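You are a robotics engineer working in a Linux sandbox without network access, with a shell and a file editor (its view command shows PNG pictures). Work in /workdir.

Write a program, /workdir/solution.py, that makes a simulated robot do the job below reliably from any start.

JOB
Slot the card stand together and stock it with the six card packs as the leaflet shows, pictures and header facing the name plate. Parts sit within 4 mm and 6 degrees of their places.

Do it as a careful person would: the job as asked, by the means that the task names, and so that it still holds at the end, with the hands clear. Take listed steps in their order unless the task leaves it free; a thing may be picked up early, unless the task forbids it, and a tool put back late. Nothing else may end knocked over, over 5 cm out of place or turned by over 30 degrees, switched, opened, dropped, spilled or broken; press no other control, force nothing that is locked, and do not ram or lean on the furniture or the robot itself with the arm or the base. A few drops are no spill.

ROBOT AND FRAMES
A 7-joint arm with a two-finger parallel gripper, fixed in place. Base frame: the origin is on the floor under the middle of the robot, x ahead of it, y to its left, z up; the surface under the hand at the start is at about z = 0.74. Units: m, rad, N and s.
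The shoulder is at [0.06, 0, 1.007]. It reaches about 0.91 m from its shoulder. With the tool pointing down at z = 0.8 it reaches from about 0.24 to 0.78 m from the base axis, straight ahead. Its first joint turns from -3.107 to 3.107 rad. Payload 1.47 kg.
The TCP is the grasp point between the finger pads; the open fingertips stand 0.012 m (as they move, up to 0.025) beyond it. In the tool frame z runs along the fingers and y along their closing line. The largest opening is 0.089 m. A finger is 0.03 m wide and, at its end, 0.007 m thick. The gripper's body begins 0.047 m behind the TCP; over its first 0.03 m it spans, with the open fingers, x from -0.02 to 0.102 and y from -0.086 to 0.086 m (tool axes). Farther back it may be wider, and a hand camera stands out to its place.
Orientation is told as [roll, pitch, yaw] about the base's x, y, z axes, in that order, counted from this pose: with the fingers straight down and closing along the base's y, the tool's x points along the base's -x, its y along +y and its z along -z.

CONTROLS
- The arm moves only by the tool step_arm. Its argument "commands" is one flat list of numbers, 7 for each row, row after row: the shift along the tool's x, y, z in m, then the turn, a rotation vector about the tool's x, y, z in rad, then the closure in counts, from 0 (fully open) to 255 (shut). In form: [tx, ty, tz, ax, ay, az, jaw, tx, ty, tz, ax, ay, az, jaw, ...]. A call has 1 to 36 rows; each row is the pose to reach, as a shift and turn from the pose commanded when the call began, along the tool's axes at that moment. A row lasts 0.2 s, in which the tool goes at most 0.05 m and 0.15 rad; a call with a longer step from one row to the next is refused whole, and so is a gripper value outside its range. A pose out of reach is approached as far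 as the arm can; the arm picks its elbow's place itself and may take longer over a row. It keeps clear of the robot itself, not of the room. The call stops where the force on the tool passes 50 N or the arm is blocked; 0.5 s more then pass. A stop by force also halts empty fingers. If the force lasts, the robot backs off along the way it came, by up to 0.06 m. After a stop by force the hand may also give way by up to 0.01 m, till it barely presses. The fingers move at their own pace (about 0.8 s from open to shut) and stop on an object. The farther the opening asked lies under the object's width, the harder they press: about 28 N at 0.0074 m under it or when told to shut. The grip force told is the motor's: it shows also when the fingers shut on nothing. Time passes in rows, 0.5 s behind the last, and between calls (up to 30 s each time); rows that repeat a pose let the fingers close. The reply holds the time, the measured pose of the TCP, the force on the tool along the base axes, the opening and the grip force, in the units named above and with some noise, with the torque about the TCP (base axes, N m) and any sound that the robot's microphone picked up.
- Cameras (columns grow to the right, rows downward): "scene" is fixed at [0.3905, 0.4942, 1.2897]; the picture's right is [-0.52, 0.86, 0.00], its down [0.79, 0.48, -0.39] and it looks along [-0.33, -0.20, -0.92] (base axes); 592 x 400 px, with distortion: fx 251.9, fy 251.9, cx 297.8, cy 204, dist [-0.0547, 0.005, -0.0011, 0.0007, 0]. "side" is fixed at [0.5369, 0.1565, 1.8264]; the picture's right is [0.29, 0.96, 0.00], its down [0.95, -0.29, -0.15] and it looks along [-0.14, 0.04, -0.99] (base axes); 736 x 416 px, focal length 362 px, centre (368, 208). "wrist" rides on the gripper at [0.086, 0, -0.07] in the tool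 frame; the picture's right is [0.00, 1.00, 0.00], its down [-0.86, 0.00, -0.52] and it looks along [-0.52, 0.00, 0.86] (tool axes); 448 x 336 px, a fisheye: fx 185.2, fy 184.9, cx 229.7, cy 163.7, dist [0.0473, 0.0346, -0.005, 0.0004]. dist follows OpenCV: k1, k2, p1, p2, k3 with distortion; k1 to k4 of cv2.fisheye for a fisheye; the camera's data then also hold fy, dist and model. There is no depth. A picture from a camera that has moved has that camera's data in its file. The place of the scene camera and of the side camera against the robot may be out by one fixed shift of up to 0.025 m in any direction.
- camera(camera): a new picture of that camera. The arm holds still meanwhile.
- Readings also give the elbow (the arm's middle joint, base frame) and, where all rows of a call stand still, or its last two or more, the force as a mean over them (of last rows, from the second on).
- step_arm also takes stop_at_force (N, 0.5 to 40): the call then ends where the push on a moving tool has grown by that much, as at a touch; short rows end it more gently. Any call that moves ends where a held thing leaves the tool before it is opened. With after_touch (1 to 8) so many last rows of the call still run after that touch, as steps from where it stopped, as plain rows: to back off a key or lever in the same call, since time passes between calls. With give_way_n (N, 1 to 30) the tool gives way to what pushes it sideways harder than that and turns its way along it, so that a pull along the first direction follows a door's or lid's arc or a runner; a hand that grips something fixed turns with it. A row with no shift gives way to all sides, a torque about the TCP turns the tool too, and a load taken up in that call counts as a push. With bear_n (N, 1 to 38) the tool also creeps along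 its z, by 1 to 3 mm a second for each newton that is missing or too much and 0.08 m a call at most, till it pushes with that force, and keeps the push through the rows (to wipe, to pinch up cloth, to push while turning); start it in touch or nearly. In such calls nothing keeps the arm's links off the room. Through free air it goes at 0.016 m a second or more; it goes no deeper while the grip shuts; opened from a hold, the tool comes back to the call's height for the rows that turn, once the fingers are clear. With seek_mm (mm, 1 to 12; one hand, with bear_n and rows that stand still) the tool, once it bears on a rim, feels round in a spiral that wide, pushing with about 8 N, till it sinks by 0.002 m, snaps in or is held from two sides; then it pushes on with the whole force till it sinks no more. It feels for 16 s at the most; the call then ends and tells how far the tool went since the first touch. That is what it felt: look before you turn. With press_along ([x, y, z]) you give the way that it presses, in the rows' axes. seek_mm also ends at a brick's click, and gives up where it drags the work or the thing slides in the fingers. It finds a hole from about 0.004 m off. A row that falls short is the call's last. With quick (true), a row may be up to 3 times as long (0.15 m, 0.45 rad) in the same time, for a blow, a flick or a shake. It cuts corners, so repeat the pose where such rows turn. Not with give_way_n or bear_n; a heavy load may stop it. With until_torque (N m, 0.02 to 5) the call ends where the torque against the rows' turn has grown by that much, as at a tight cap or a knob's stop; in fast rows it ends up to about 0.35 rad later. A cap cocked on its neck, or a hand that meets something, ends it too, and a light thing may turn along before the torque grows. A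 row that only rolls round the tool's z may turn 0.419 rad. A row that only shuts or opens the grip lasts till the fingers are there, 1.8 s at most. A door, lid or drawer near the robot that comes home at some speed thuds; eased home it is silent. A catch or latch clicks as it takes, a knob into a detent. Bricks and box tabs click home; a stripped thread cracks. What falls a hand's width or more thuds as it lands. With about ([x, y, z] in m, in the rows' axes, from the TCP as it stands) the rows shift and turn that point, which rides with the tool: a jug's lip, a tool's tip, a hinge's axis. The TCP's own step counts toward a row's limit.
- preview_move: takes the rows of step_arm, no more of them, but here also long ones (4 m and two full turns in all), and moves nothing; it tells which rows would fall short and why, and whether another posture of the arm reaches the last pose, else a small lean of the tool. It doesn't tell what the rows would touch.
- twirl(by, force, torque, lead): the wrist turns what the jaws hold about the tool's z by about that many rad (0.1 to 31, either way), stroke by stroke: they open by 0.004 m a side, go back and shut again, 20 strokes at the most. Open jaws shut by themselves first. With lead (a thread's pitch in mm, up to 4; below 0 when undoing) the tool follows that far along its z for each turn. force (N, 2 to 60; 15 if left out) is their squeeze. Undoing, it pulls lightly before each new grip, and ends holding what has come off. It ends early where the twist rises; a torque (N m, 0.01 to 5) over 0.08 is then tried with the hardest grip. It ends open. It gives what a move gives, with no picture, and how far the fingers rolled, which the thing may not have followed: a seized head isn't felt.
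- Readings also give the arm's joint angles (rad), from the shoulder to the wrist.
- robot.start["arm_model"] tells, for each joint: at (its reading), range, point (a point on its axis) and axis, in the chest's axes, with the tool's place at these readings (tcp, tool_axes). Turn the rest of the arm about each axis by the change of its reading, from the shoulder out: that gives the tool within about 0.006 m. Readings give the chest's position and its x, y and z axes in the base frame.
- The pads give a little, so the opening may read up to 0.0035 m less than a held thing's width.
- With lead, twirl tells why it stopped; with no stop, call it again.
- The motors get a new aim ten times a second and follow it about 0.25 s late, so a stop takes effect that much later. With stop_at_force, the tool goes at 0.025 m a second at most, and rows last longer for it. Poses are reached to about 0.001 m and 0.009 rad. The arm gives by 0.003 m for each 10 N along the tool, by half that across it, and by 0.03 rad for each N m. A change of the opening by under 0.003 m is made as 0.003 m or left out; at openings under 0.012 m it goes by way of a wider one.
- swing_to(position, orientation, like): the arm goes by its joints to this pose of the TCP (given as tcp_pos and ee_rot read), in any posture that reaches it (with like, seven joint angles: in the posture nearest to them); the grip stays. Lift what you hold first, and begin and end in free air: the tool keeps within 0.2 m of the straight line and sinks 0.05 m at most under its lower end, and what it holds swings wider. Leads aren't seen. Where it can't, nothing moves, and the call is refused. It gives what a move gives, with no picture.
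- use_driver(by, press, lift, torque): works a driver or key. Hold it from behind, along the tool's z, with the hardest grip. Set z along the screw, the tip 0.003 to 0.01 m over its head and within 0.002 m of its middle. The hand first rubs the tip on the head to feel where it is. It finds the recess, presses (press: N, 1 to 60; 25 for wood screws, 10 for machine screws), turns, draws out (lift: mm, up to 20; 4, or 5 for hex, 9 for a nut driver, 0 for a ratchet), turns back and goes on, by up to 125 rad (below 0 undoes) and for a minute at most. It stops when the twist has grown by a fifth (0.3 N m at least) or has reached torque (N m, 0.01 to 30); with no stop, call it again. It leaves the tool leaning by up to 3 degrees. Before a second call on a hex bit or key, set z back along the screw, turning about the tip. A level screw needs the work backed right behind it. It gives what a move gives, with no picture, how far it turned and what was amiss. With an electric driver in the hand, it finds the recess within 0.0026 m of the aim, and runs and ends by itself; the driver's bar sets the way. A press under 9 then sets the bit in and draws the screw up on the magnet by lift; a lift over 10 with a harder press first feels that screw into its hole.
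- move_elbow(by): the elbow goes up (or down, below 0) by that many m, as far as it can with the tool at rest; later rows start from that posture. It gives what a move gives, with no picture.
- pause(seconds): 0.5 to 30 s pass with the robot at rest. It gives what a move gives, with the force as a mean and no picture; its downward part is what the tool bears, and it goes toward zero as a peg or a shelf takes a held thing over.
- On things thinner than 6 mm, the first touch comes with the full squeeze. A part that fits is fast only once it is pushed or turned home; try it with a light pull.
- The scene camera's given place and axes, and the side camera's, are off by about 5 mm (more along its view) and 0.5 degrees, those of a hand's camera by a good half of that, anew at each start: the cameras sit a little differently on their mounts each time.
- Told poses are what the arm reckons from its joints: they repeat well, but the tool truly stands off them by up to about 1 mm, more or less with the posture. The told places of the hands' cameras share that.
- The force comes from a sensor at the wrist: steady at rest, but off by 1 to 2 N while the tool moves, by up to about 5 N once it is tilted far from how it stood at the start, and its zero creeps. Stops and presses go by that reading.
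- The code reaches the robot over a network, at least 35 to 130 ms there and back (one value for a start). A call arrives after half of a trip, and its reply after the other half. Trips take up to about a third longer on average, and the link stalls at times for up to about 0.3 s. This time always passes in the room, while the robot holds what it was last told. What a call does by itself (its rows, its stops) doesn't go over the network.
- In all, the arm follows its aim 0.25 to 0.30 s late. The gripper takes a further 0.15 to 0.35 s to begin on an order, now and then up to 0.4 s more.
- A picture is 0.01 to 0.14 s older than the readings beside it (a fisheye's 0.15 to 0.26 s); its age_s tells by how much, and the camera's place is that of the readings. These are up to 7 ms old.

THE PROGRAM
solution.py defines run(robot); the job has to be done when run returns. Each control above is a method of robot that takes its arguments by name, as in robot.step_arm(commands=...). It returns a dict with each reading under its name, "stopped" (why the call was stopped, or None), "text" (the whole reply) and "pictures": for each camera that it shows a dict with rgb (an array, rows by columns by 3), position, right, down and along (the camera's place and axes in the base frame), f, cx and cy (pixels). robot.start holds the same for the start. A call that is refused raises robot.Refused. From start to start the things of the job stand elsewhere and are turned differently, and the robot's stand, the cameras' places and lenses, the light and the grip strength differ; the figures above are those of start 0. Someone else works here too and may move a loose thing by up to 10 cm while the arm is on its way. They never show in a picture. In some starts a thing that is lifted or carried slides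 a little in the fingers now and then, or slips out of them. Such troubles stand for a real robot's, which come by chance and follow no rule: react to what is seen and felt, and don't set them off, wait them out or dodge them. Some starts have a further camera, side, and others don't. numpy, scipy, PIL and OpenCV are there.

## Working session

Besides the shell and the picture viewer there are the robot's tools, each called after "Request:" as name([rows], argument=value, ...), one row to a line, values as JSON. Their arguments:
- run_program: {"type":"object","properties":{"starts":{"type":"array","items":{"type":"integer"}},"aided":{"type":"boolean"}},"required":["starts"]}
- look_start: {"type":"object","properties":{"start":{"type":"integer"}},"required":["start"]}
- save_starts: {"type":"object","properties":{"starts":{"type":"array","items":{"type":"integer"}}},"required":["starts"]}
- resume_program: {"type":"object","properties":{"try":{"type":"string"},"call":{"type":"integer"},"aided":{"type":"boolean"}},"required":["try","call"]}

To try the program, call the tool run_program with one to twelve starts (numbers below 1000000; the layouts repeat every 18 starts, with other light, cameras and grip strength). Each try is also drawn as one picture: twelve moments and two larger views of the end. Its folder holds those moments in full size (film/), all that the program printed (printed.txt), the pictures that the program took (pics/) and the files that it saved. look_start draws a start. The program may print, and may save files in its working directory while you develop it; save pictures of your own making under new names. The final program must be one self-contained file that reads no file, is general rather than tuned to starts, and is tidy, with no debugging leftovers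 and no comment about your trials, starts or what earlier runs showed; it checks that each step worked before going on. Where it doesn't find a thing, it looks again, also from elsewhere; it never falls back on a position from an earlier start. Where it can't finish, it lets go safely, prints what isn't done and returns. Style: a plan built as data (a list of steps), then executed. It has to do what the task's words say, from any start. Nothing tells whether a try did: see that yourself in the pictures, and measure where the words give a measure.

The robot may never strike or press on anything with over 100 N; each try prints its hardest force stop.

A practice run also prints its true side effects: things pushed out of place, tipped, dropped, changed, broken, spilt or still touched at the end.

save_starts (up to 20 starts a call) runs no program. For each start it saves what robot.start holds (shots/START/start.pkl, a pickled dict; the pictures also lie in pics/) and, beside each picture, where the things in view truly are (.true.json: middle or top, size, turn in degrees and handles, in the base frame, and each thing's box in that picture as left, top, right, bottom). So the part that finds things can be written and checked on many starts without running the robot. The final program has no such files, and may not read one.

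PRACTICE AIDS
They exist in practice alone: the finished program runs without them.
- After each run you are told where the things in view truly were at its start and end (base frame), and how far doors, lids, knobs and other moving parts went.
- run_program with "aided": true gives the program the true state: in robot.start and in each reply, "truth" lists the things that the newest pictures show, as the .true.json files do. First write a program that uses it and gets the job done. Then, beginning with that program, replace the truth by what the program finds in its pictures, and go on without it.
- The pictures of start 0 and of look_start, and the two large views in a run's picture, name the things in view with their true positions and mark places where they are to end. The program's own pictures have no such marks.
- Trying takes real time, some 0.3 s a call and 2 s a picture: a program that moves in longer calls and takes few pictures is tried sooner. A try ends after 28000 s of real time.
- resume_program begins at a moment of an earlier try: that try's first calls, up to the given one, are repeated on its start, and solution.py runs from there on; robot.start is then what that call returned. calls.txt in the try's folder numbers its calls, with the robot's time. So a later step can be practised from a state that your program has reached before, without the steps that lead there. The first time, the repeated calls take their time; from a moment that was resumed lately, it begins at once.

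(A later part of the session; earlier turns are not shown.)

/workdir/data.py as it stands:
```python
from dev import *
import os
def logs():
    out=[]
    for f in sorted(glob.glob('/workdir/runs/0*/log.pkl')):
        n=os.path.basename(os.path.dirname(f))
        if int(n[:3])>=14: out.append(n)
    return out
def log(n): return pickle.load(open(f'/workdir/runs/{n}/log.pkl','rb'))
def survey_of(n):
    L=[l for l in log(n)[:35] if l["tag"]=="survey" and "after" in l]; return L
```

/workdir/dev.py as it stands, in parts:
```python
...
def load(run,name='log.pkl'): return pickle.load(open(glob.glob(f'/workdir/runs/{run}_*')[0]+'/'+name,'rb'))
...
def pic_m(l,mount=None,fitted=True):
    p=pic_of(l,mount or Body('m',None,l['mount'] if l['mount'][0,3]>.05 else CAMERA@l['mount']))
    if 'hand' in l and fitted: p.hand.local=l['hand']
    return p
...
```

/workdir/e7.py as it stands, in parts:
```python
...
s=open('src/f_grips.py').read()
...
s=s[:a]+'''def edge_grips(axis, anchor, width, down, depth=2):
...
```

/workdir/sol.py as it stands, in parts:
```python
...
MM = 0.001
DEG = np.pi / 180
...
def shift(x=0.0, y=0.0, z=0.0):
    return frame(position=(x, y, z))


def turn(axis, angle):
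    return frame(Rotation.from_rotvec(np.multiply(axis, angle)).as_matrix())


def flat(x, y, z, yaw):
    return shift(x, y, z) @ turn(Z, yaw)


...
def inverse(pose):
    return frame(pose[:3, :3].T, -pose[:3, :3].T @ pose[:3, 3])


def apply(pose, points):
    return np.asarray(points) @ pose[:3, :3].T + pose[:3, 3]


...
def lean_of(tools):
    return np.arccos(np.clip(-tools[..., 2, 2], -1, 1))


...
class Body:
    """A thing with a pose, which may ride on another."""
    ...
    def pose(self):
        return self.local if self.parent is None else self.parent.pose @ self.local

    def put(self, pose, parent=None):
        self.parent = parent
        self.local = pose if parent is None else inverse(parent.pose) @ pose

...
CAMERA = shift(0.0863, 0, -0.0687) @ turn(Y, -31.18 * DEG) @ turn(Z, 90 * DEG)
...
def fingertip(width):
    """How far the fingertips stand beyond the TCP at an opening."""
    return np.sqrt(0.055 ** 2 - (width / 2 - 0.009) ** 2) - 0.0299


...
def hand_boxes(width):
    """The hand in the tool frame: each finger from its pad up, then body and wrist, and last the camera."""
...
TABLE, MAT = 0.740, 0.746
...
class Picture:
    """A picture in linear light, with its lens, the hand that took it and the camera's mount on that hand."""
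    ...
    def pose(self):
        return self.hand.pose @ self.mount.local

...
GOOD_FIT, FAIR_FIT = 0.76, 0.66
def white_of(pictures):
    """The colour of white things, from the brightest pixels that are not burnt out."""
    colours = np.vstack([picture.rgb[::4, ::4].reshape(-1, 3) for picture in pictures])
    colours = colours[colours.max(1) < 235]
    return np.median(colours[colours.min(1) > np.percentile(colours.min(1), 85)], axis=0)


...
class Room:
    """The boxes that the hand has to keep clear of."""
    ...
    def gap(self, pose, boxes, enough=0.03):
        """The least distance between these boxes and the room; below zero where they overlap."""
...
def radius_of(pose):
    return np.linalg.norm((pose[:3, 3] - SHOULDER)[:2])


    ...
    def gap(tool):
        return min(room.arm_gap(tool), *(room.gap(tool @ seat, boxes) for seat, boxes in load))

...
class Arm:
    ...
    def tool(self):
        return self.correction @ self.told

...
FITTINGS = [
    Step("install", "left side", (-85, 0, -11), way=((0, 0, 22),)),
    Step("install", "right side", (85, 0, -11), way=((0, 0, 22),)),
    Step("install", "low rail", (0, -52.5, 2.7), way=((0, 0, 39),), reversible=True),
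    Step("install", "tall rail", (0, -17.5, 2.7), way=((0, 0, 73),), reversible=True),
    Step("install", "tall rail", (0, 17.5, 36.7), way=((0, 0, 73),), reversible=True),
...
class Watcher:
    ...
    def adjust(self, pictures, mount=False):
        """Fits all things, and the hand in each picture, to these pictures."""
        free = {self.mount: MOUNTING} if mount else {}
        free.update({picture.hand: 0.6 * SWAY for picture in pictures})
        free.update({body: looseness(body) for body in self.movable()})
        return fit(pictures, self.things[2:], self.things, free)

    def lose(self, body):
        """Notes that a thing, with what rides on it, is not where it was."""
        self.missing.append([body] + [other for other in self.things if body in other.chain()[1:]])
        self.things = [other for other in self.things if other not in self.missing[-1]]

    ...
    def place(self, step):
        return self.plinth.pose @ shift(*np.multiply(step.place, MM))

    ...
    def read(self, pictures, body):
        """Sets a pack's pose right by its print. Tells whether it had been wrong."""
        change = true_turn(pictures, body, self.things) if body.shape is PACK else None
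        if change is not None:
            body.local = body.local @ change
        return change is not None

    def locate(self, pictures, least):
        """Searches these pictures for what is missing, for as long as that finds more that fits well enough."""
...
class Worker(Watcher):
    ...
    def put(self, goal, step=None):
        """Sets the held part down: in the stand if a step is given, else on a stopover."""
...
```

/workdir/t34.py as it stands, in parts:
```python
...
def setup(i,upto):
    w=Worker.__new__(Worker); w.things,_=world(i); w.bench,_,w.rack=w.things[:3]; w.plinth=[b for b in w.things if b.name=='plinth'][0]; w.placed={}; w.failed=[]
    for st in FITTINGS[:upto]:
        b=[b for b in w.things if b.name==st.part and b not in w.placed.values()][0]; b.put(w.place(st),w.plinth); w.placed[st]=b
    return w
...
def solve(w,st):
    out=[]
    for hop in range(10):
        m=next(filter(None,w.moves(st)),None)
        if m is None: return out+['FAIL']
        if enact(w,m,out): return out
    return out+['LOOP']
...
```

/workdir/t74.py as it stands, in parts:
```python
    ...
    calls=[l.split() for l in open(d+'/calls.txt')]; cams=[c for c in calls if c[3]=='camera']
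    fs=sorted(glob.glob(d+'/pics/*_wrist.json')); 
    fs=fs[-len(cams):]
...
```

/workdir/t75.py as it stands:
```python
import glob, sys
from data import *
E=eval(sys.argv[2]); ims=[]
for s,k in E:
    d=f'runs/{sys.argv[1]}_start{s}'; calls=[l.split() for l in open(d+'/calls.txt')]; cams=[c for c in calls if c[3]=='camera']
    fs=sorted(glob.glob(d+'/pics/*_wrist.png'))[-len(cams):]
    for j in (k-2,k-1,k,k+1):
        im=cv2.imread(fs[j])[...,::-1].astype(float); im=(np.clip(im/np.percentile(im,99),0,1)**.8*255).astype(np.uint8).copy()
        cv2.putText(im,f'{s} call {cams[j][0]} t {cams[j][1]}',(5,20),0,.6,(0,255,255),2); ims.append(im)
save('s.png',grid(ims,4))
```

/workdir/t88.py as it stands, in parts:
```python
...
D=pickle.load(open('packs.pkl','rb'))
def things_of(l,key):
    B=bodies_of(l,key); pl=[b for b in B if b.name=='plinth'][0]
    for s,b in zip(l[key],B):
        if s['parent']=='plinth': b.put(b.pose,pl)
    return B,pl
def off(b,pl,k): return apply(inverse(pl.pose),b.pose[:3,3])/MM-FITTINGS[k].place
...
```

```bash
cd /workdir && cat > t89.py <<'E'
from t88 import *
R=np.load('R88.npy')
for j in np.argsort(-np.abs(R[:,0,1]))[:22]:
    d=D[j]; l=d['loads'][-1]; s=l['after'][l['index']]; tool=l['hand']; loc=inverse(tool)@s['pose']
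    print(d['n'],d['i'],d['k'],'true',R[j,0,:2].round(1),'panels',R[j,2,1].round(1),'own',R[j,3,1:].round(1),'pinned',R[j,5,1].round(1),'w',round(l['width']*1000),'lean',round(lean_of(tool)/DEG),'camside',round(tool[:3,0]@d['P'][:3,1],1),'tilt',round(np.arcsin(s['pose'][2,1])/DEG,1),'mount',fmt(inverse(CAMERA)@l['mount'])[2])
side=np.array([d['loads'][-1]['hand'][:3,0]@d['P'][:3,1] for d in D]); lean=np.array([lean_of(d['loads'][-1]['hand'])/DEG for d in D])
for name,m in (('front',side<-.5),('side',abs(side)<.5),('back',side>.5),('lean0',lean<5),('lean',lean>5)):
    if m.any(): print(name,m.sum(),R[m,0,1].mean().round(2),R[m,0,1].std().round(2),'own',R[m,5,1].mean().round(2),R[m,5,1].std().round(2))
E
python t89.py
```

```text
041_start91 129 14 true [ 1.2 -3.8] panels -0.7 own [-1.5 -0.5] pinned -2.0 w 74 lean 16 camside -1.0 tilt -0.1 mount -3.09
041_start91 114 13 true [-0.9 -3.6] panels -0.7 own [-1.7 -0.3] pinned -1.9 w 74 lean 1 camside -1.0 tilt -0.0 mount -3.09
048_start122 88 12 true [ 2.3 -3. ] panels 0.9 own [-3.   0.6] pinned -3.1 w 75 lean 15 camside -1.0 tilt -0.5 mount 0.34
054_start58 78 13 true [-0.3  2.9] panels 0.6 own [ 0.9 -0. ] pinned 1.0 w 73 lean 15 camside -1.0 tilt 0.1 mount -5.43
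041_start91 99 10 true [ 0.8 -2.8] panels -0.7 own [-1.1 -0. ] pinned -1.2 w 75 lean 0 camside -1.0 tilt -0.0 mount -3.09
030_start80 105 14 true [ 1.8 -2.7] panels -0.0 own [-2.2 -0.2] pinned -2.4 w 74 lean 16 camside -1.0 tilt -0.0 mount -2.47
041_start91 104 11 true [-2.5 -2.5] panels -0.7 own [-0.8 -0.3] pinned -0.9 w 75 lean 1 camside -1.0 tilt 0.2 mount -3.09
029_start73 93 14 true [-0.2  2.4] panels 0.9 own [0.4 1.3] pinned 0.9 w 73 lean 0 camside -1.0 tilt -0.3 mount -6.32
029_start78 92 13 true [-0.9 -2.4] panels -0.2 own [-1.2 -0.4] pinned -1.6 w 74 lean 16 camside -1.0 tilt -0.6 mount 0.64
029_start70 99 11 true [0. 2.] panels 1.0 own [ 0.7 -1. ] pinned 0.3 w 75 lean 1 camside -1.0 tilt -0.3 mount -1.95
029_start76 88 12 true [ 1.6 -2. ] panels -0.4 own [-0.5  0.5] pinned -0.4 w 75 lean 0 camside -1.0 tilt 0.0 mount 1.89
041_start91 84 9 true [-2.  -1.9] panels -0.7 own [-0.3  0.1] pinned -0.3 w 75 lean 0 camside -1.0 tilt -0.5 mount -3.09
029_start71 80 13 true [-1.9  1.9] panels 0.4 own [0.5 0.7] pinned 1.1 w 74 lean 15 camside -1.0 tilt 0.2 mount -3.39
030_start81 61 9 true [-0.8  1.9] panels 0.9 own [0.4 0.7] pinned 0.6 w 76 lean 1 camside -1.0 tilt -0.1 mount 2.46
030_start80 86 12 true [ 2.3 -1.8] panels -0.0 own [-1.5  0.2] pinned -1.5 w 75 lean 0 camside -1.0 tilt -0.0 mount -2.47
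054_start67 98 14 true [ 2.6 -1.8] panels 0.5 own [-2.4  0.2] pinned -2.5 w 73 lean 15 camside -1.0 tilt 0.2 mount -3.11
048_start123 83 14 true [ 1.8 -1.8] panels -0.1 own [-1.3 -0.3] pinned -1.5 w 73 lean 1 camside -1.0 tilt -0.4 mount -1.82
041_start87 83 14 true [ 1.8 -1.8] panels -0.6 own [-1. -0.] pinned -1.0 w 74 lean 1 camside -1.0 tilt -0.3 mount 3.38
041_start88 86 10 true [1.4 1.8] panels 0.3 own [-0.4  0.6] pinned -0.2 w 75 lean 1 camside -1.0 tilt -0.0 mount 0.24
041_start88 119 14 true [1.6 1.8] panels 0.3 own [-0.1 -0.6] pinned -0.4 w 74 lean 0 camside -1.0 tilt -0.2 mount 0.24
030_start81 86 14 true [0.7 1.7] panels 0.9 own [0.4 0.9] pinned 0.7 w 74 lean 0 camside -1.0 tilt -0.3 mount 2.46
054_start62 114 14 true [ 1.6 -1.7] panels -0.1 own [-2.2  1.6] pinned -2.4 w 74 lean 15 camside -1.0 tilt 0.1 mount -0.52
front 194 -0.19 1.06 own -0.49 0.73
back 2 -0.23 1.36 own -1.09 1.36
lean0 148 -0.18 0.98 own -0.46 0.63
lean 48 -0.24 1.3 own -0.6 1.02
```

```bash
cd /workdir && cat > t90.py <<'E'
from t88 import *
R=np.load('R88.npy'); S={}
for j,d in enumerate(D):
    l=d['put']; p=pic_m(l,fitted=False); h=fmt(inverse(p.hand.pose)@l['hand'])
    B,pl=things_of(l,'after'); pe=apply(inverse(d['P']),pl.pose[:3,3])/MM
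    pan=np.mean([apply(inverse(pl.pose),b.pose[:3,3])[1]/MM for b in B if 'rail' in b.name or b.name=='header'])
    m=fmt(inverse(CAMERA)@l['mount'])
    S.setdefault(d['n'],[]).append([R[j,0,1]-R[j,5,1],R[j,0,1],R[j,2,1],h[0],h[2],pe[1],pan,m[1],m[2],m[3]])
A=np.array([np.mean(v,0) for v in S.values()]); N=list(S)
print('resid true panels handx handz plinth_err rails_own mount_y mount_z mount_rx')
for j in np.argsort(A[:,0]): print(N[j].ljust(14),A[j].round(1))
print(np.corrcoef(A.T)[0].round(2)); print(A.mean(0).round(2)); print(A.std(0).round(2))
print('within',np.sqrt(np.mean([np.var(v,0,ddof=1)[0] for v in S.values() if len(v)>2])))
E
python t90.py
```

```text
resid true panels handx handz plinth_err rails_own mount_y mount_z mount_rx
041_start91    [-1.6 -2.7 -0.7 -0.6  1.3 -2.3  0.6  0.1 -3.1 -0. ]
029_start76    [-0.9 -1.4 -0.4 -0.2  1.  -1.6  0.2 -0.4  1.9 -0.2]
041_start87    [-0.4 -0.9 -0.6 -0.1  0.7 -0.4  0.  -0.3  3.4  0.2]
051_start123   [-0.3 -0.5  0.3  0.1  0.4  0.2  0.5 -0.4 -1.8 -0. ]
029_start78    [-0.3 -1.1 -0.2 -1.1  0.8  0.2  0.1  2.5  0.6 -0.5]
030_start79    [-0.1 -0.4  0.5 -0.4  0.9  1.2  0.2 -0.6 -9.5  0.3]
054_start64    [-0.1 -0.4 -0.1 -0.1  0.8 -0.1  0.1 -0.8 -6.2 -0.2]
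048_start123   [-0.1 -0.6 -0.1 -0.3  0.4  0.6  0.2 -0.4 -1.8 -0. ]
054_start61    [-0.1 -0.2  0.1 -0.8  0.7  0.2  0.1  2.6 -3.6 -0.2]
029_start72    [-0.  -0.5  0.2 -0.2  0.8 -0.3  0.  -1.9 -5.8 -0.3]
029_start75    [ 0.1 -0.1  0.5 -0.3  0.2 -0.8  0.3 -0.2 -4.3 -0.1]
030_start80    [ 0.2 -1.4 -0.  -0.1  0.7 -1.1 -0.  -0.4 -2.5 -0.4]
041_start86    [ 0.2 -0.2  0.4 -0.7  1.1 -0.   0.2 -1.8 -1.3 -0.2]
054_start68    [ 0.2  0.   0.4 -0.4  0.7  0.2  0.4  0.2 -6.  -0.2]
029_start71    [ 0.3  0.3  0.4 -0.6  0.4  0.2  0.2  0.5 -3.4 -0.2]
041_start84    [ 0.3 -0.   1.  -0.5  0.7  0.7  0.4 -0.6 -1.5 -0.4]
041_start92    [ 0.3  0.2  0.2 -0.8  0.2  0.9 -0.2  1.5  3.2 -0.1]
030_start74    [ 0.4  0.1  0.9 -0.6  0.5  1.4  0.2  0.8 -3.3 -0.1]
054_start67    [ 0.4 -0.4  0.5  0.2  0.6 -0.4  0.1  0.7 -3.1 -0.3]
054_start62    [ 0.4 -0.1 -0.1  0.2  0.5  0.5 -0.1  1.6 -0.5 -0.2]
054_start98    [ 0.4  0.3 -0.1  0.1  0.3 -0.1  0.  -0.8 -1.2  0.1]
041_start90    [ 0.5 -0.8  0.1 -0.3  1.3 -0.6  0.1  1.2 -1.7 -0.2]
041_start89    [ 0.6 -0.2  0.8 -0.8  0.7  1.4  0.2  0.7  0.1 -0.1]
054_start99    [ 0.7 -0.4  0.7 -0.4  1.4 -0.2 -0.  -0.9 -2.3  0. ]
029_start77    [ 0.7  0.4  0.7  0.2  0.3 -0.1  0.3  1.6  1.3 -0.4]
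041_start85    [ 0.8  0.3  0.4 -0.8  1.3  0.3  0.1 -0.6  0.4 -0.2]
029_start73    [ 0.9  1.   0.9 -0.1  0.   1.6  0.1  3.5 -6.3 -0.5]
041_start93    [ 0.9  0.6  0.7 -0.1  0.  -0.1 -0.1  0.5 -2.3  0.4]
030_start81    [ 1.   1.1  0.9 -0.3  0.5  0.   0.2  0.7  2.5 -0.1]
054_start58    [ 1.   0.7  0.6  0.   1.1  0.4 -0.   1.8 -5.4 -0.2]
041_start88    [ 1.1  0.8  0.3 -0.6  0.8  1.3 -0.3  3.7  0.2 -0.2]
048_start122   [ 1.1 -0.3  0.9 -0.7  1.   1.1  0.1  2.8  0.3 -0.1]
029_start70    [ 1.3  0.7  1.  -1.2  1.6  0.3  0.1  2.1 -2.   0. ]
[ 1.    0.84  0.77 -0.08 -0.05  0.58 -0.52  0.43  0.08 -0.03]
[ 0.3  -0.19  0.34 -0.37  0.72  0.14  0.13  0.57 -1.97 -0.14]
[0.6  0.76 0.45 0.35 0.39 0.83 0.18 1.42 2.93 0.19]
within 0.48729785132994846
```

```bash
cd /workdir && cat > t91.py <<'E'
from t88 import *
import re
R=np.load('R88.npy'); out=[]
for j,d in enumerate(D):
    txt=open(f"runs/{d['n']}/detail.txt").read().split('\n'); a=next(k for k,x in enumerate(txt) if x.startswith(f"{d['i']} t"))
    f=next(x for x in txt[a::-1] if x.startswith('  feel')).split(); touched=f[1]=='True'; v=np.array(f[2:8],float)
    l=d['loads'][-1]; tool=l['hand']; B,pl=things_of(l,'after'); b=B[l['index']]
    w=pl.pose[:3,:3].T@tool[:3,:3]@v[:3]; rot=pl.pose[:3,:3].T@tool[:3,:3]@v[3:]
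    y0=off(b,pl,d['k'])[1]; tilt=np.arcsin(b.pose[2,1])/DEG
    out.append((R[j,5,1],R[j,0,1],w[1],w[2],touched,rot[0],y0,tilt,lean_of(tool)/DEG,float(f[-1]),d['k']))
A=np.array(out); print('own true feel_y feel_z touched rot_x y0 tilt lean fz k')
print(A[np.argsort(-np.abs(A[:,0]))[:20]].round(1)); print(np.corrcoef(A.T)[:2].round(2)); print(A.mean(0).round(2),A.std(0).round(2))
for m in (A[:,8]<5,A[:,8]>5): print(np.corrcoef(A[m].T)[0].round(2),A[m].mean(0).round(2))
E
python t91.py
```

```text
own true feel_y feel_z touched rot_x y0 tilt lean fz k
[[-3.1 -3.   0.1  3.7  1.   0.   0.3 -0.5 15.3  0.8 12. ]
 [-2.5 -1.8 -0.6  1.4  0.   0.2  0.2  0.2 15.3  2.7 14. ]
 [-2.4 -1.6 -0.2  8.7  1.   0.  -0.4 -0.  54.6  1.6 13. ]
 [-2.4 -2.7 -0.5  0.   0.   0.  -0.  -0.  15.9  0.8 14. ]
 [-2.4 -1.7 -0.2 -0.5  0.   0.1 -0.4  0.1 15.3 -0.5 14. ]
 [-2.2 -1.7 -0.4  0.6  0.  -0.1 -0.4 -0.1 15.6  1.4 14. ]
 [-2.2 -1.7 -0.4  1.1  0.   0.1  0.3  0.2 15.4  2.1 14. ]
 [-2.  -3.8 -0.2  0.1  0.  -0.1  0.6 -0.1 15.9 -0.8 14. ]
 [-2.  -1.3 -0.1  1.4  0.   0.   0.6 -0.5  0.7  3.5 14. ]
 [-1.9 -3.6  0.1  2.4  1.  -0.1  1.  -0.   0.9  0.  13. ]
 [-1.9 -1.5 -0.4  1.1  0.  -0.3  0.4 -0.3  0.4  0.7 12. ]
 [-1.8 -1.6 -0.4  1.2  0.  -0.1  0.4 -0.5  0.4  0.9 13. ]
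 [-1.8 -1.  -0.1  0.1  0.   0.3  0.2 -0.1  0.6 -0.3 14. ]
 [-1.7 -1.5 -0.9  2.2  1.  -0.1 -0.2 -0.1  0.3  1.1 12. ]
 [-1.6 -1.1 -0.6  2.7  1.  -0.2 -0.9  0.3  0.8  0.5  9. ]
 [-1.6 -2.4  0.1  1.8  1.   0.   0.5 -0.6 16.1  0.8 13. ]
 [-1.5 -1.5 -0.   0.7  0.  -0.3  0.9 -0.2  0.7  1.2 14. ]
 [-1.5 -1.8 -0.5  2.8  1.   0.  -0.1 -0.   0.4  0.8 12. ]
 [-1.5 -0.7 -0.2  3.1  1.  -0.3  0.  -0.3 15.3  0.8 13. ]
 [-1.5 -0.1 -0.3  3.   1.  -0.1  0.6 -0.3  0.6  0.8 14. ]]
[[ 1.    0.71  0.38  0.24  0.19  0.06 -0.2   0.14 -0.11 -0.   -0.32]
 [ 0.71  1.    0.33  0.17  0.12  0.17 -0.2  -0.03 -0.03 -0.01 -0.18]]
[-0.49 -0.19 -0.01  2.38  0.61 -0.    0.19 -0.14  4.54  1.13 11.48] [0.74 1.07 0.37 1.32 0.49 0.14 0.5  0.23 8.06 1.05 1.71]
[ 1.    0.66  0.33  0.24  0.15  0.14 -0.29  0.21 -0.16  0.   -0.29] [-0.46 -0.18 -0.    2.34  0.61  0.01  0.21 -0.15  0.52  1.23 11.3 ]
[ 1.    0.79  0.54  0.24  0.27 -0.12 -0.06  0.03 -0.11 -0.06 -0.43] [-0.6  -0.24 -0.04  2.5   0.58 -0.02  0.11 -0.12 16.93  0.81 12.04]
```

```bash
cd /workdir && cat > t92.py <<'E'
from t88 import *
R=np.load('R88.npy'); out=[]
for j,d in enumerate(D):
    l=d['loads'][-1]; B,pl=things_of(l,'after'); b=B[l['index']]; loc=inverse(l['hand'])@b.pose; st=FITTINGS[d['k']]
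    room=Room([x for x in B if x is not b]); aim=pl.pose@shift(*np.add(st.place,st.aim)*MM)
    sink=next((s for s in np.arange(6,-8,-1) if room.gap(shift(z=-s*MM)@aim@inverse(loc),hand_boxes(.076),.004)>0),-7)
    p=d['put']; tool=p['hand']@shift(z=.045); atrel=apply(inverse(pl.pose),(tool@loc)[:3,3])/MM-st.place
    tip=apply(inverse(loc),(0,0,fingertip(.076)))/MM
    out.append((R[j,5,1],R[j,0,1],sink,atrel[1],atrel[2],lean_of(tool)/DEG,d['k'],tip[1],tip[2],j))
A=np.array(out); print('own true sink y_at_release z_at_release lean k tip_y tip_z j')
print(A[np.argsort(-np.abs(A[:,0]))[:20]].round(1)); print(np.corrcoef(A.T)[:2].round(2)); print(A.mean(0).round(2),A.std(0).round(2))
for s in sorted(set(A[:,2])): m=A[:,2]==s; print(s,m.sum(),A[m,:2].mean(0).round(2),A[m,:2].std(0).round(2))
E
python t92.py
```

```text
own true sink y_at_release z_at_release lean k tip_y tip_z j
[[ -3.1  -3.    5.   -0.4   0.6  14.9  12.   -7.   34.6 134. ]
 [ -2.5  -1.8   6.   -0.2  -3.8  15.4  14.   -7.7  35.5 177. ]
 [ -2.4  -1.6   5.   -0.6   6.9  54.5  13.    0.2  26.   63. ]
 [ -2.4  -2.7   5.    0.4  -2.6  15.8  14.   -7.5  35.7  64. ]
 [ -2.4  -1.7   4.   -0.3  -1.7  15.7  14.   -7.2  34.2 165. ]
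 [ -2.2  -1.7   5.    0.2  -2.   15.2  14.   -7.8  34.9 106. ]
 [ -2.2  -1.7   5.    0.3  -2.5  15.4  14.   -7.8  34.8  11. ]
 [ -2.   -3.8   4.   -0.8  -1.4  16.   14.   -0.8  32.5 118. ]
 [ -2.   -1.3   6.   -0.5  -3.7   1.1  14.   -2.4  33.9 195. ]
 [ -1.9  -3.6   6.   -0.1  -2.3   0.8  13.   -7.2  27.9 117. ]
 [ -1.9  -1.5   5.   -0.3  -1.7   0.4  12.   -1.2  31.5 110. ]
 [ -1.8  -1.6   6.    0.5  -3.2   1.   13.   -7.2  20.6 111. ]
 [ -1.8  -1.    6.    1.3  -3.9   1.1  14.   -2.7  34.9   5. ]
 [ -1.7  -1.5   5.   -0.1  -0.1   0.2  12.   -6.   32.   45. ]
 [ -1.6  -1.1   5.   -0.2   0.1   0.3   9.   -5.8  19.  107. ]
 [ -1.6  -2.4   6.    0.4  -1.6  16.7  13.   -4.8  26.7  46. ]
 [ -1.5  -1.5   6.    0.1  -3.7   1.1  14.   -1.9  33.6  47. ]
 [ -1.5  -1.8   6.   -0.4  -0.4   0.5  12.   -0.4  32.8  62. ]
 [ -1.5  -0.7   6.    0.7  -1.5  15.8  13.   -3.8  26.9  81. ]
 [ -1.5  -0.1   6.   -0.6  -0.8   0.9  14.   -1.9  33.6  41. ]]
[[ 1.    0.71 -0.11  0.35  0.31 -0.11 -0.32  0.07 -0.21 -0.09]
 [ 0.71  1.   -0.08  0.29  0.27 -0.03 -0.18  0.05 -0.19 -0.06]]
[-0.49 -0.19  5.27  0.22 -0.88  4.69 11.48 -4.72 28.87 97.5 ] [ 0.74  1.07  1.08  0.49  1.48  8.05  1.71  2.97  4.93 56.58]
1.0 1 [0.81 0.52] [0. 0.]
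2.0 7 [-0.55 -0.26] [0.4  0.56]
3.0 8 [-0.14  0.54] [0.63 0.61]
4.0 20 [-0.26  0.06] [0.76 1.26]
5.0 47 [-0.6 -0.4] [0.91 1.14]
6.0 113 [-0.52 -0.2 ] [0.66 1.01]
```

```bash
cd /workdir; ls runs | awk -F'_start' '$2%18==10' | tr '\n' ' '; cat t65.py; cat mkresume.py; cat src/z_resume.py | cut -c1-260; sed -n 95,125p runs/055_start136/calls.txt | cut -c1-150
```

```text
017_start10 018_start10 019_start10 021_start28 024_start46 035_start100 040_start82 042_start118 054_start64 055_start136 from t34 import *
for i in eval(sys.argv[1]):
    w=setup(i,0); t=time.time(); g=gathered(w); out=[]
    for st in FITTINGS:
        r=solve(w,st); out+=r[:-1] if 'FAIL' not in r and 'LOOP' not in r else r
    print(i,len(g)+len(out),g,out,f'{time.time()-t:.0f}s',flush=True)
# usage: mkresume.py RUN LOGINDEX  -> src/z_resume.py
from data import *
n,i=sys.argv[1],int(sys.argv[2]); L=log(n); l=L[i]; st=l.get('after') or l['before']
white=next(x['white'] for x in L if x['white'] is not None)
data=dict(state=[{**s,'pose':s['pose'].tolist()} for s in st],mount=l['mount'].tolist(),white=white.tolist())
open('src/z_resume.py','w').write(f'''
STATE = {data!r}
Resumed = Worker
class Worker(Resumed):
    def survey(self):
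        self.things = [Body(s['name'], globals()[s['shape']], np.array(s['pose'])) for s in STATE['state']]
        self.bench = self.things[0]; self.rack, self.plinth = (next(b for b in self.things if b.name == k) for k in ('rack', 'plinth'))
        self.mount.local, self.white = np.array(STATE['mount']), np.array(STATE['white'])
        for s, b in zip(STATE['state'], self.things):
            if s['parent'] == 'rack': b.put(b.pose, self.rack)
        for st in FITTINGS:
            for s, b in zip(STATE['state'], self.things):
                if s['placed'] and b.name == st.part and self.in_place(st, b, .01, .2): self.placed[st] = b; b.put(b.pose, self.plinth)
        self.arm.open_to(self.arm.width)
    def gather(self): pass
''')
t=l['t']; print([x for x in open(f'runs/{n}/calls.txt') if 'camera' in x and abs(float(x.split()[1])-t)<.5])

STATE = {'state': [{'name': 'bench', 'shape': 'BENCH', 'pose': [[0.7044194708287568, 0.7097839172010973, 2.2815461955707431e-10, 0.533772891160616], [-0.7097839172010972, 0.704419470828757, 3.0068786683339643e-10, 0.30729191527895267], [5.2706855600325255e-11,
Resumed = Worker
class Worker(Resumed):
    def survey(self):
        self.things = [Body(s['name'], globals()[s['shape']], np.array(s['pose'])) for s in STATE['state']]
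        self.bench = self.things[0]; self.rack, self.plinth = (next(b for b in self.things if b.name == k) for k in ('rack', 'plinth'))
        self.mount.local, self.white = np.array(STATE['mount']), np.array(STATE['white'])
        for s, b in zip(STATE['state'], self.things):
            if s['parent'] == 'rack': b.put(b.pose, self.rack)
        for st in FITTINGS:
            for s, b in zip(STATE['state'], self.things):
                if s['placed'] and b.name == st.part and self.in_place(st, b, .01, .2): self.placed[st] = b; b.put(b.pose, self.plinth)
        self.arm.open_to(self.arm.width)
    def gather(self): pass
95 201.0 s step_arm
96 202.8 s step_arm
97 204.4 s step_arm
98 204.5 s camera
99 206.0 s step_arm
100 207.6 s step_arm
101 209.2 s step_arm
102 212.0 s step_arm
103 213.4 s step_arm
104 216.6 s step_arm
105 216.7 s camera
106 220.9 s step_arm
107 221.0 s camera
108 225.4 s step_arm
109 225.5 s camera
110 256.9 s step_arm
111 259.5 s step_arm
112 260.9 s step_arm
113 264.0 s step_arm
114 264.1 s camera
115 268.3 s step_arm
116 268.4 s camera
117 272.8 s step_arm
118 272.9 s camera
119 304.6 s step_arm
120 307.4 s step_arm
121 308.8 s step_arm
122 311.1 s step_arm
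123 311.1 s camera
124 315.6 s step_arm
125 315.6 s camera
```

```bash
cd /workdir && python t75.py 055 "[(136,17),(136,30),(136,33)]"
```

```text
(no output)
```

View /workdir/v/s.png

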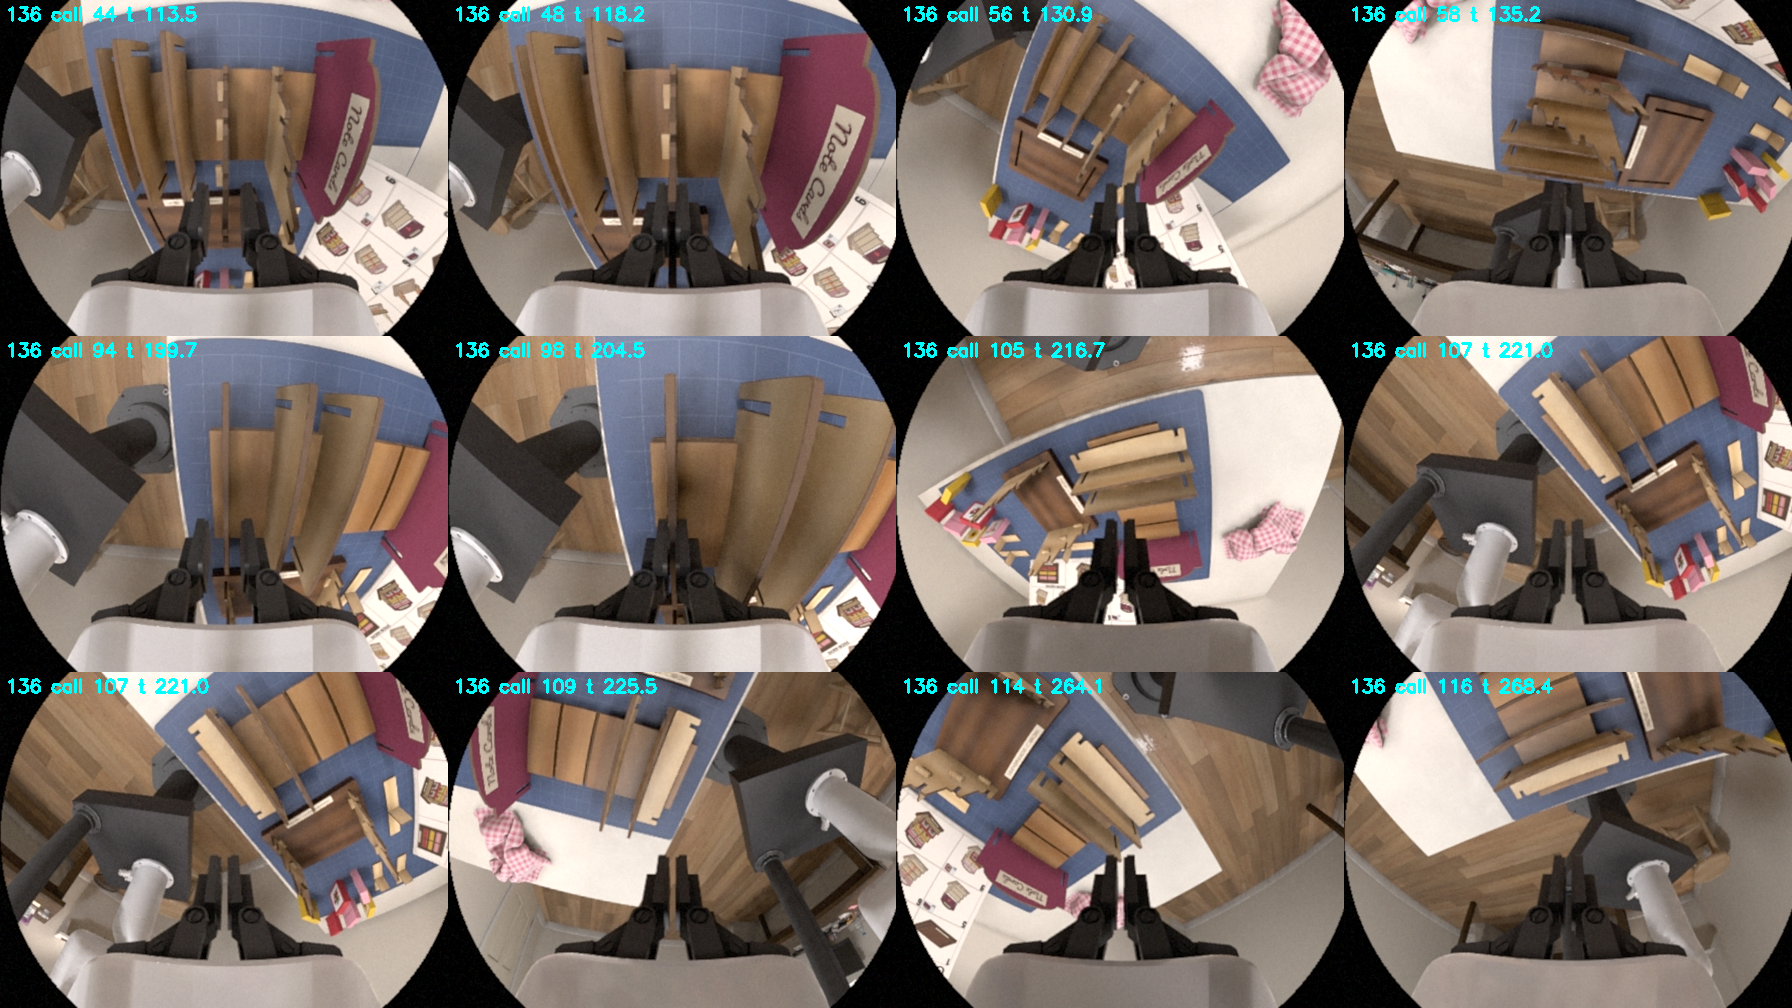

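```bash
cd /workdir && cat t34.py t35.py
```

```text
# planner dry run for dropped parts
from t3 import world
from dev import *
import time
print({k:len(v[0]) for k,v in zip('l r low tall head shelf pack'.split(),GRIPS.values())})
def setup(i,upto):
    w=Worker.__new__(Worker); w.things,_=world(i); w.bench,_,w.rack=w.things[:3]; w.plinth=[b for b in w.things if b.name=='plinth'][0]; w.placed={}; w.failed=[]
    for st in FITTINGS[:upto]:
        b=[b for b in w.things if b.name==st.part and b not in w.placed.values()][0]; b.put(w.place(st),w.plinth); w.placed[st]=b
    return w
def enact(w,m,out):
    f,b,*a=m; L=lambda T:int(lean_of(T)/DEG+.5)
    if f.__name__=='push':
        first,last=a; d=(last-first)[:3,3]; pr=False; b.put(shift(*d-.008*unit(d)*(not pr))@b.pose); out.append(f'PUSH {pr} {d.round(2)} lean {L(first)} at {first[:3,3].round(3)}'); return
    g,goal,fin=a
    out.append(f"{b.name[:3]} w{GRIPS[b.shape][1][g]*1000:.0f} {L(b.pose@GRIPS[b.shape][0][g])}>{L(goal.tools[g])}"+('' if fin else f' to {fmt(inverse(w.bench.pose)@goal.pose)[:2].round()}'))
    b.put(goal.pose,w.plinth if fin else None)
    if fin: w.placed[fin]=b
    return fin
def solve(w,st):
    out=[]
    for hop in range(10):
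        m=next(filter(None,w.moves(st)),None)
        if m is None: return out+['FAIL']
        if enact(w,m,out): return out
    return out+['LOOP']
def gathered(w):
    out=[]
    def advance(*moves):
        for m in filter(None,itertools.chain(*moves)): enact(w,m,out); return True
    w.advance=advance; w.gather(); return out
if __name__=='__main__':
  rng=np.random.default_rng(int(sys.argv[1]))
  for j,k in enumerate(eval(sys.argv[2])):
    i=rng.integers(18); w=setup(i,k); st=FITTINGS[k]; b=[b for b in w.things if b.name==st.part and b not in w.placed.values()][0]
    room=w.room(b)
    for _ in range(1000):
        t=rng.random(); c=t*w.plinth.pose[:3,3]+(1-t)*b.pose[:3,3]+rng.normal(size=3)*.06
        lie=LIES[b.shape][rng.integers(1,3)]
        if b.shape is SHELF and rng.random()<.5: lie=turn(Y,147*DEG)
        T=flat(c[0],c[1],0,rng.random()*7)@lie@shift(*-b.shape.boxes[:,0].mean(0)); T=shift(z=MAT-lowest(T,b.shape.boxes))@T
        if room.gap(shift(z=.003)@T,b.shape.boxes)>.002 and np.abs((inverse(w.bench.pose)@T)[:2,3]/(.39,.28)).max()<.9: break
    if len(sys.argv)>3 and j not in eval(sys.argv[3]): continue
    b.put(T); t=time.time(); print(i,st.part,fmt(inverse(w.bench.pose)@T)[:3].round(),(lie[2,:3]).round(1),solve(w,st),f'{time.time()-t:.0f}s',flush=True)
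from t34 import *
def scene(rng,k):
    i=rng.integers(18); w=setup(i,k); st=FITTINGS[k]; b=[b for b in w.things if b.name==st.part and b not in w.placed.values()][0]
    room=w.room(b)
    for _ in range(1000):
        t=rng.random(); c=t*w.plinth.pose[:3,3]+(1-t)*b.pose[:3,3]+rng.normal(size=3)*.06
        lie=LIES[b.shape][rng.integers(1,3)]
        if b.shape is SHELF and rng.random()<.5: lie=turn(Y,147*DEG)
        T=flat(c[0],c[1],0,rng.random()*7)@lie@shift(*-b.shape.boxes[:,0].mean(0)); T=shift(z=MAT-lowest(T,b.shape.boxes))@T
        if room.gap(shift(z=.003)@T,b.shape.boxes)>.002 and np.abs((inverse(w.bench.pose)@T)[:2,3]/(.39,.28)).max()<.9: break
    b.put(T); return i,w,st,b
def plan_view(w,b,s=700):
    im=np.full((520,620,3),255,np.uint8); B=inverse(w.bench.pose)
    for o in w.things:
        for m,h in o.shape.boxes[:1 if o.shape is BENCH else None]:
            c=apply(B@o.pose,m+h*np.array(list(itertools.product((-1,1),repeat=3))))
            cv2.polylines(im,[cv2.convexHull((c[:,:2]*(s,-s)+(310,220)).astype(np.int32))],True,(255,0,0) if o is b else (0,0,0))
    cv2.circle(im,tuple((apply(B,SHOULDER)[:2]*(s,-s)+(310,220)).astype(int).tolist()),int(.25*s),(0,0,255))
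    return im
if __name__=='__main__':
  rng=np.random.default_rng(int(sys.argv[1])); ims=[]; n=0
  for k in eval(sys.argv[2]):
    i,w,st,b=scene(rng,k); sp=w.start(b); ok=[g for g in range(len(sp.tools)) if np.isfinite(sp.guess[g]) and np.isfinite(sp.cost(g))]
    im=plan_view(w,b); z=b.pose[2,3]; r=solve(w,st); n+=r[-1] in('FAIL','LOOP')
    if r[-1] in('FAIL','LOOP'): print(i,st.part,round(z,3),len(ok),sorted({int(lean_of(sp.tools[g])/DEG+.5) for g in ok}),r); ims.append(im)
  print(n); save('s.png',grid(ims[:6],3))
```

```bash
cd /workdir && cat > t93.py <<'E'
# low rail tipped over on the rack
from t34 import *
def case(i,y=-1.3,sign=-1,k=2):
    w=setup(i,k); st=FITTINGS[k]; b=[b for b in w.things if b.name==st.part and b not in w.placed.values()][0]
    b.put(w.rack.pose@shift(0,y*MM,.0205)@turn(X,sign*90*DEG)); return w,st,b
if __name__=='__main__':
  for i in eval(sys.argv[1]):
    w,st,b=case(i); t=time.time(); print(i,round(radius_of(b.pose),2),solve(w,st),f'{time.time()-t:.0f}s',flush=True)
E
(python t93.py "[10,0,1,2,3]" > o1.txt & python t93.py "[4,5,6,7,8]" > o2.txt; wait; cat o1.txt o2.txt)
```

```text
{'l': 982, 'r': 982, 'low': 910, 'tall': 958, 'head': 838, 'shelf': 1766, 'pack': 2224}
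4 0.4 ['PUSH False [ 0.04 -0.04  0.  ] lean 0 at [0.192 0.424 0.791]', 'low w38 0>0 to [ -44. -137.]', 'low w38 55>35 to [-231. -233.]', 'low w5 60>30'] 21s
5 0.41 ['tal w5 0>0 to [-250.  -93.]', 'low w38 26>64 to [-231. -233.]', 'low w5 60>30'] 9s
6 0.34 ['tal w5 0>0 to [-250.  -93.]', 'low w38 26>64 to [-231. -233.]', 'low w5 60>30'] 11s
7 0.45 ['tal w5 0>0 to [-250.  -93.]', 'low w38 26>64 to [-269.  -38.]', 'low w5 60>30'] 9s
8 0.31 ['tal w5 0>0 to [-250.  -93.]', 'low w38 26>64 to [-231. -233.]', 'low w5 60>30'] 8sTraceback (most recent call last):
  File "/workdir/t93.py", line 2, in <module>
    from t34 import *
  File "/workdir/t34.py", line 2, in <module>
    from t3 import world
  File "/workdir/t3.py", line 1, in <module>
    from dev import *
  File "/workdir/dev.py", line 6, in <module>
    np.set_printoptions(suppress=True,precision=3,linewidth=200)
    ^^
NameError: name 'np' is not defined
```

```bash
cd /workdir && (python t93.py "[10,0,1,2,3,9,11]" > o1.txt & sleep 4; python t93.py "[12,13,14,15,16,17]" > o2.txt; wait; cat o1.txt o2.txt)
```

```text
{'l': 982, 'r': 982, 'low': 910, 'tall': 958, 'head': 838, 'shelf': 1766, 'pack': 2224}
10 0.36 ['tal w5 0>0 to [-250.  -93.]', 'low w38 26>64 to [-231. -233.]', 'low w5 60>30'] 11s
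0 0.43 ['tal w5 30>60 to [-286.  -38.]', 'low w38 26>64 to [-269.  -93.]', 'low w5 60>30'] 9s
1 0.5 ['tal w5 30>60 to [-286.  -38.]', 'low w38 26>64 to [-269.  -93.]', 'low w5 60>30'] 11s
2 0.42 ['tal w5 0>0 to [-250.  -38.]', 'low w38 26>64 to [-231.  -93.]', 'low w5 60>30'] 9s
3 0.33 ['tal w5 0>0 to [-250.  -93.]', 'low w38 26>64 to [-231. -233.]', 'low w5 60>30'] 10s
9 0.38 ['tal w5 0>0 to [-250.  -93.]', 'low w38 26>64 to [-231. -233.]', 'low w5 60>30'] 11s
11 0.37 ['tal w5 0>0 to [-250.  -93.]', 'low w38 26>64 to [-231. -233.]', 'low w5 60>30'] 11s
{'l': 982, 'r': 982, 'low': 910, 'tall': 958, 'head': 838, 'shelf': 1766, 'pack': 2224}
12 0.36 ['tal w5 0>0 to [-250.  -93.]', 'low w38 26>64 to [-231. -188.]', 'low w5 60>30'] 10s
13 0.46 ['tal w5 0>0 to [-250.  -93.]', 'low w38 26>64 to [-269.  -38.]', 'low w5 60>30'] 9s
14 0.37 ['tal w5 0>0 to [-250.  -93.]', 'low w38 26>64 to [-231. -233.]', 'low w5 60>30'] 9s
15 0.32 ['tal w5 0>0 to [-250.  -93.]', 'low w38 26>64 to [-231. -233.]', 'low w5 60>30'] 11s
16 0.42 ['tal w5 0>0 to [-250.  -93.]', 'low w38 26>64 to [-231. -233.]', 'low w5 60>30'] 9s
17 0.34 ['tal w5 0>0 to [-250.  -93.]', 'low w38 26>64 to [-231. -233.]', 'low w5 60>30'] 11s
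```

```bash
cd /workdir && cat > t94.py <<'E'
# offline take_stock on the pictures of an unaided run
from t93 import *
import glob, json
def pics(d,mount):
    cams=[c.split() for c in open(d+'/calls.txt') if 'camera' in c]; fs=sorted(glob.glob(d+'/pics/*_wrist.json'))[-len(cams):]; out=[]
    for f in fs:
        j=json.load(open(f)); j['rgb']=cv2.imread(f[:-4]+'png')[...,::-1]; out.append(Picture(j,mount,0.004))
    return out
if __name__=='__main__':
    w=setup(10,0); w.mount=Body('camera',None,CAMERA); w.missing=[]; P=pics('runs/055_start136',w.mount); w.white=white_of(P[1:8])
    for _ in range(2): w.adjust(P[1:11],mount=True)
    print(fmt(inverse(CAMERA)@w.mount.local))
    for st in FITTINGS[:2]:
        b=[b for b in w.things if b.name==st.part][0]; b.put(w.place(st),w.plinth); w.placed[st]=b
    s=min((b for b in w.things if b.name=='shelf'),key=lambda b:np.linalg.norm(b.pose[:2,3]-(.869,.179))); s.put(flat(.8,.159,MAT,136*DEG))
    b=[b for b in w.things if b.name=='low rail'][0]; b.put(b.pose); w.lose(b); w.adjust(P[30:33]); w.locate(P[30:33],GOOD_FIT); print(w.missing)
    for k in (30,33,36):
        w.adjust(P[k:k+3]); print(fmt(inverse(w.rack.pose)@b.pose),fmt(inverse(w.rack.pose@shift(0,-1.3*MM,.0205)@turn(X,-90*DEG))@b.pose))
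    pickle.dump([(x.name,x.pose) for x in w.things],open('s136.pkl','wb'))
    print(solve(w,FITTINGS[2]))
E
python t94.py
```

```text
{'l': 982, 'r': 982, 'low': 910, 'tall': 958, 'head': 838, 'shelf': 1766, 'pack': 2224}
[ 3.69  1.39 -4.11 -0.26  0.23  0.19]
[]
[  0.45  -0.37  23.81   0.68 136.45 117.24] [   0.45   -3.31    0.93   -0.59  -13.57 -179.25]
[  0.67  -1.05  22.21   0.37 135.94 117.86] [   0.67   -1.71    0.25   -0.35  -12.79 -179.44]
[  0.52  -1.06  21.83   0.55 134.5  119.34] [   0.52   -1.33    0.24   -0.6   -10.73 -179.57]
['tal w5 0>0 to [-250.  -94.]', 'PUSH False [-0.03  0.05  0.  ] lean 15 at [0.305 0.225 0.791]', 'low w38 55>35 to [-232. -189.]', 'low w5 60>30']
```

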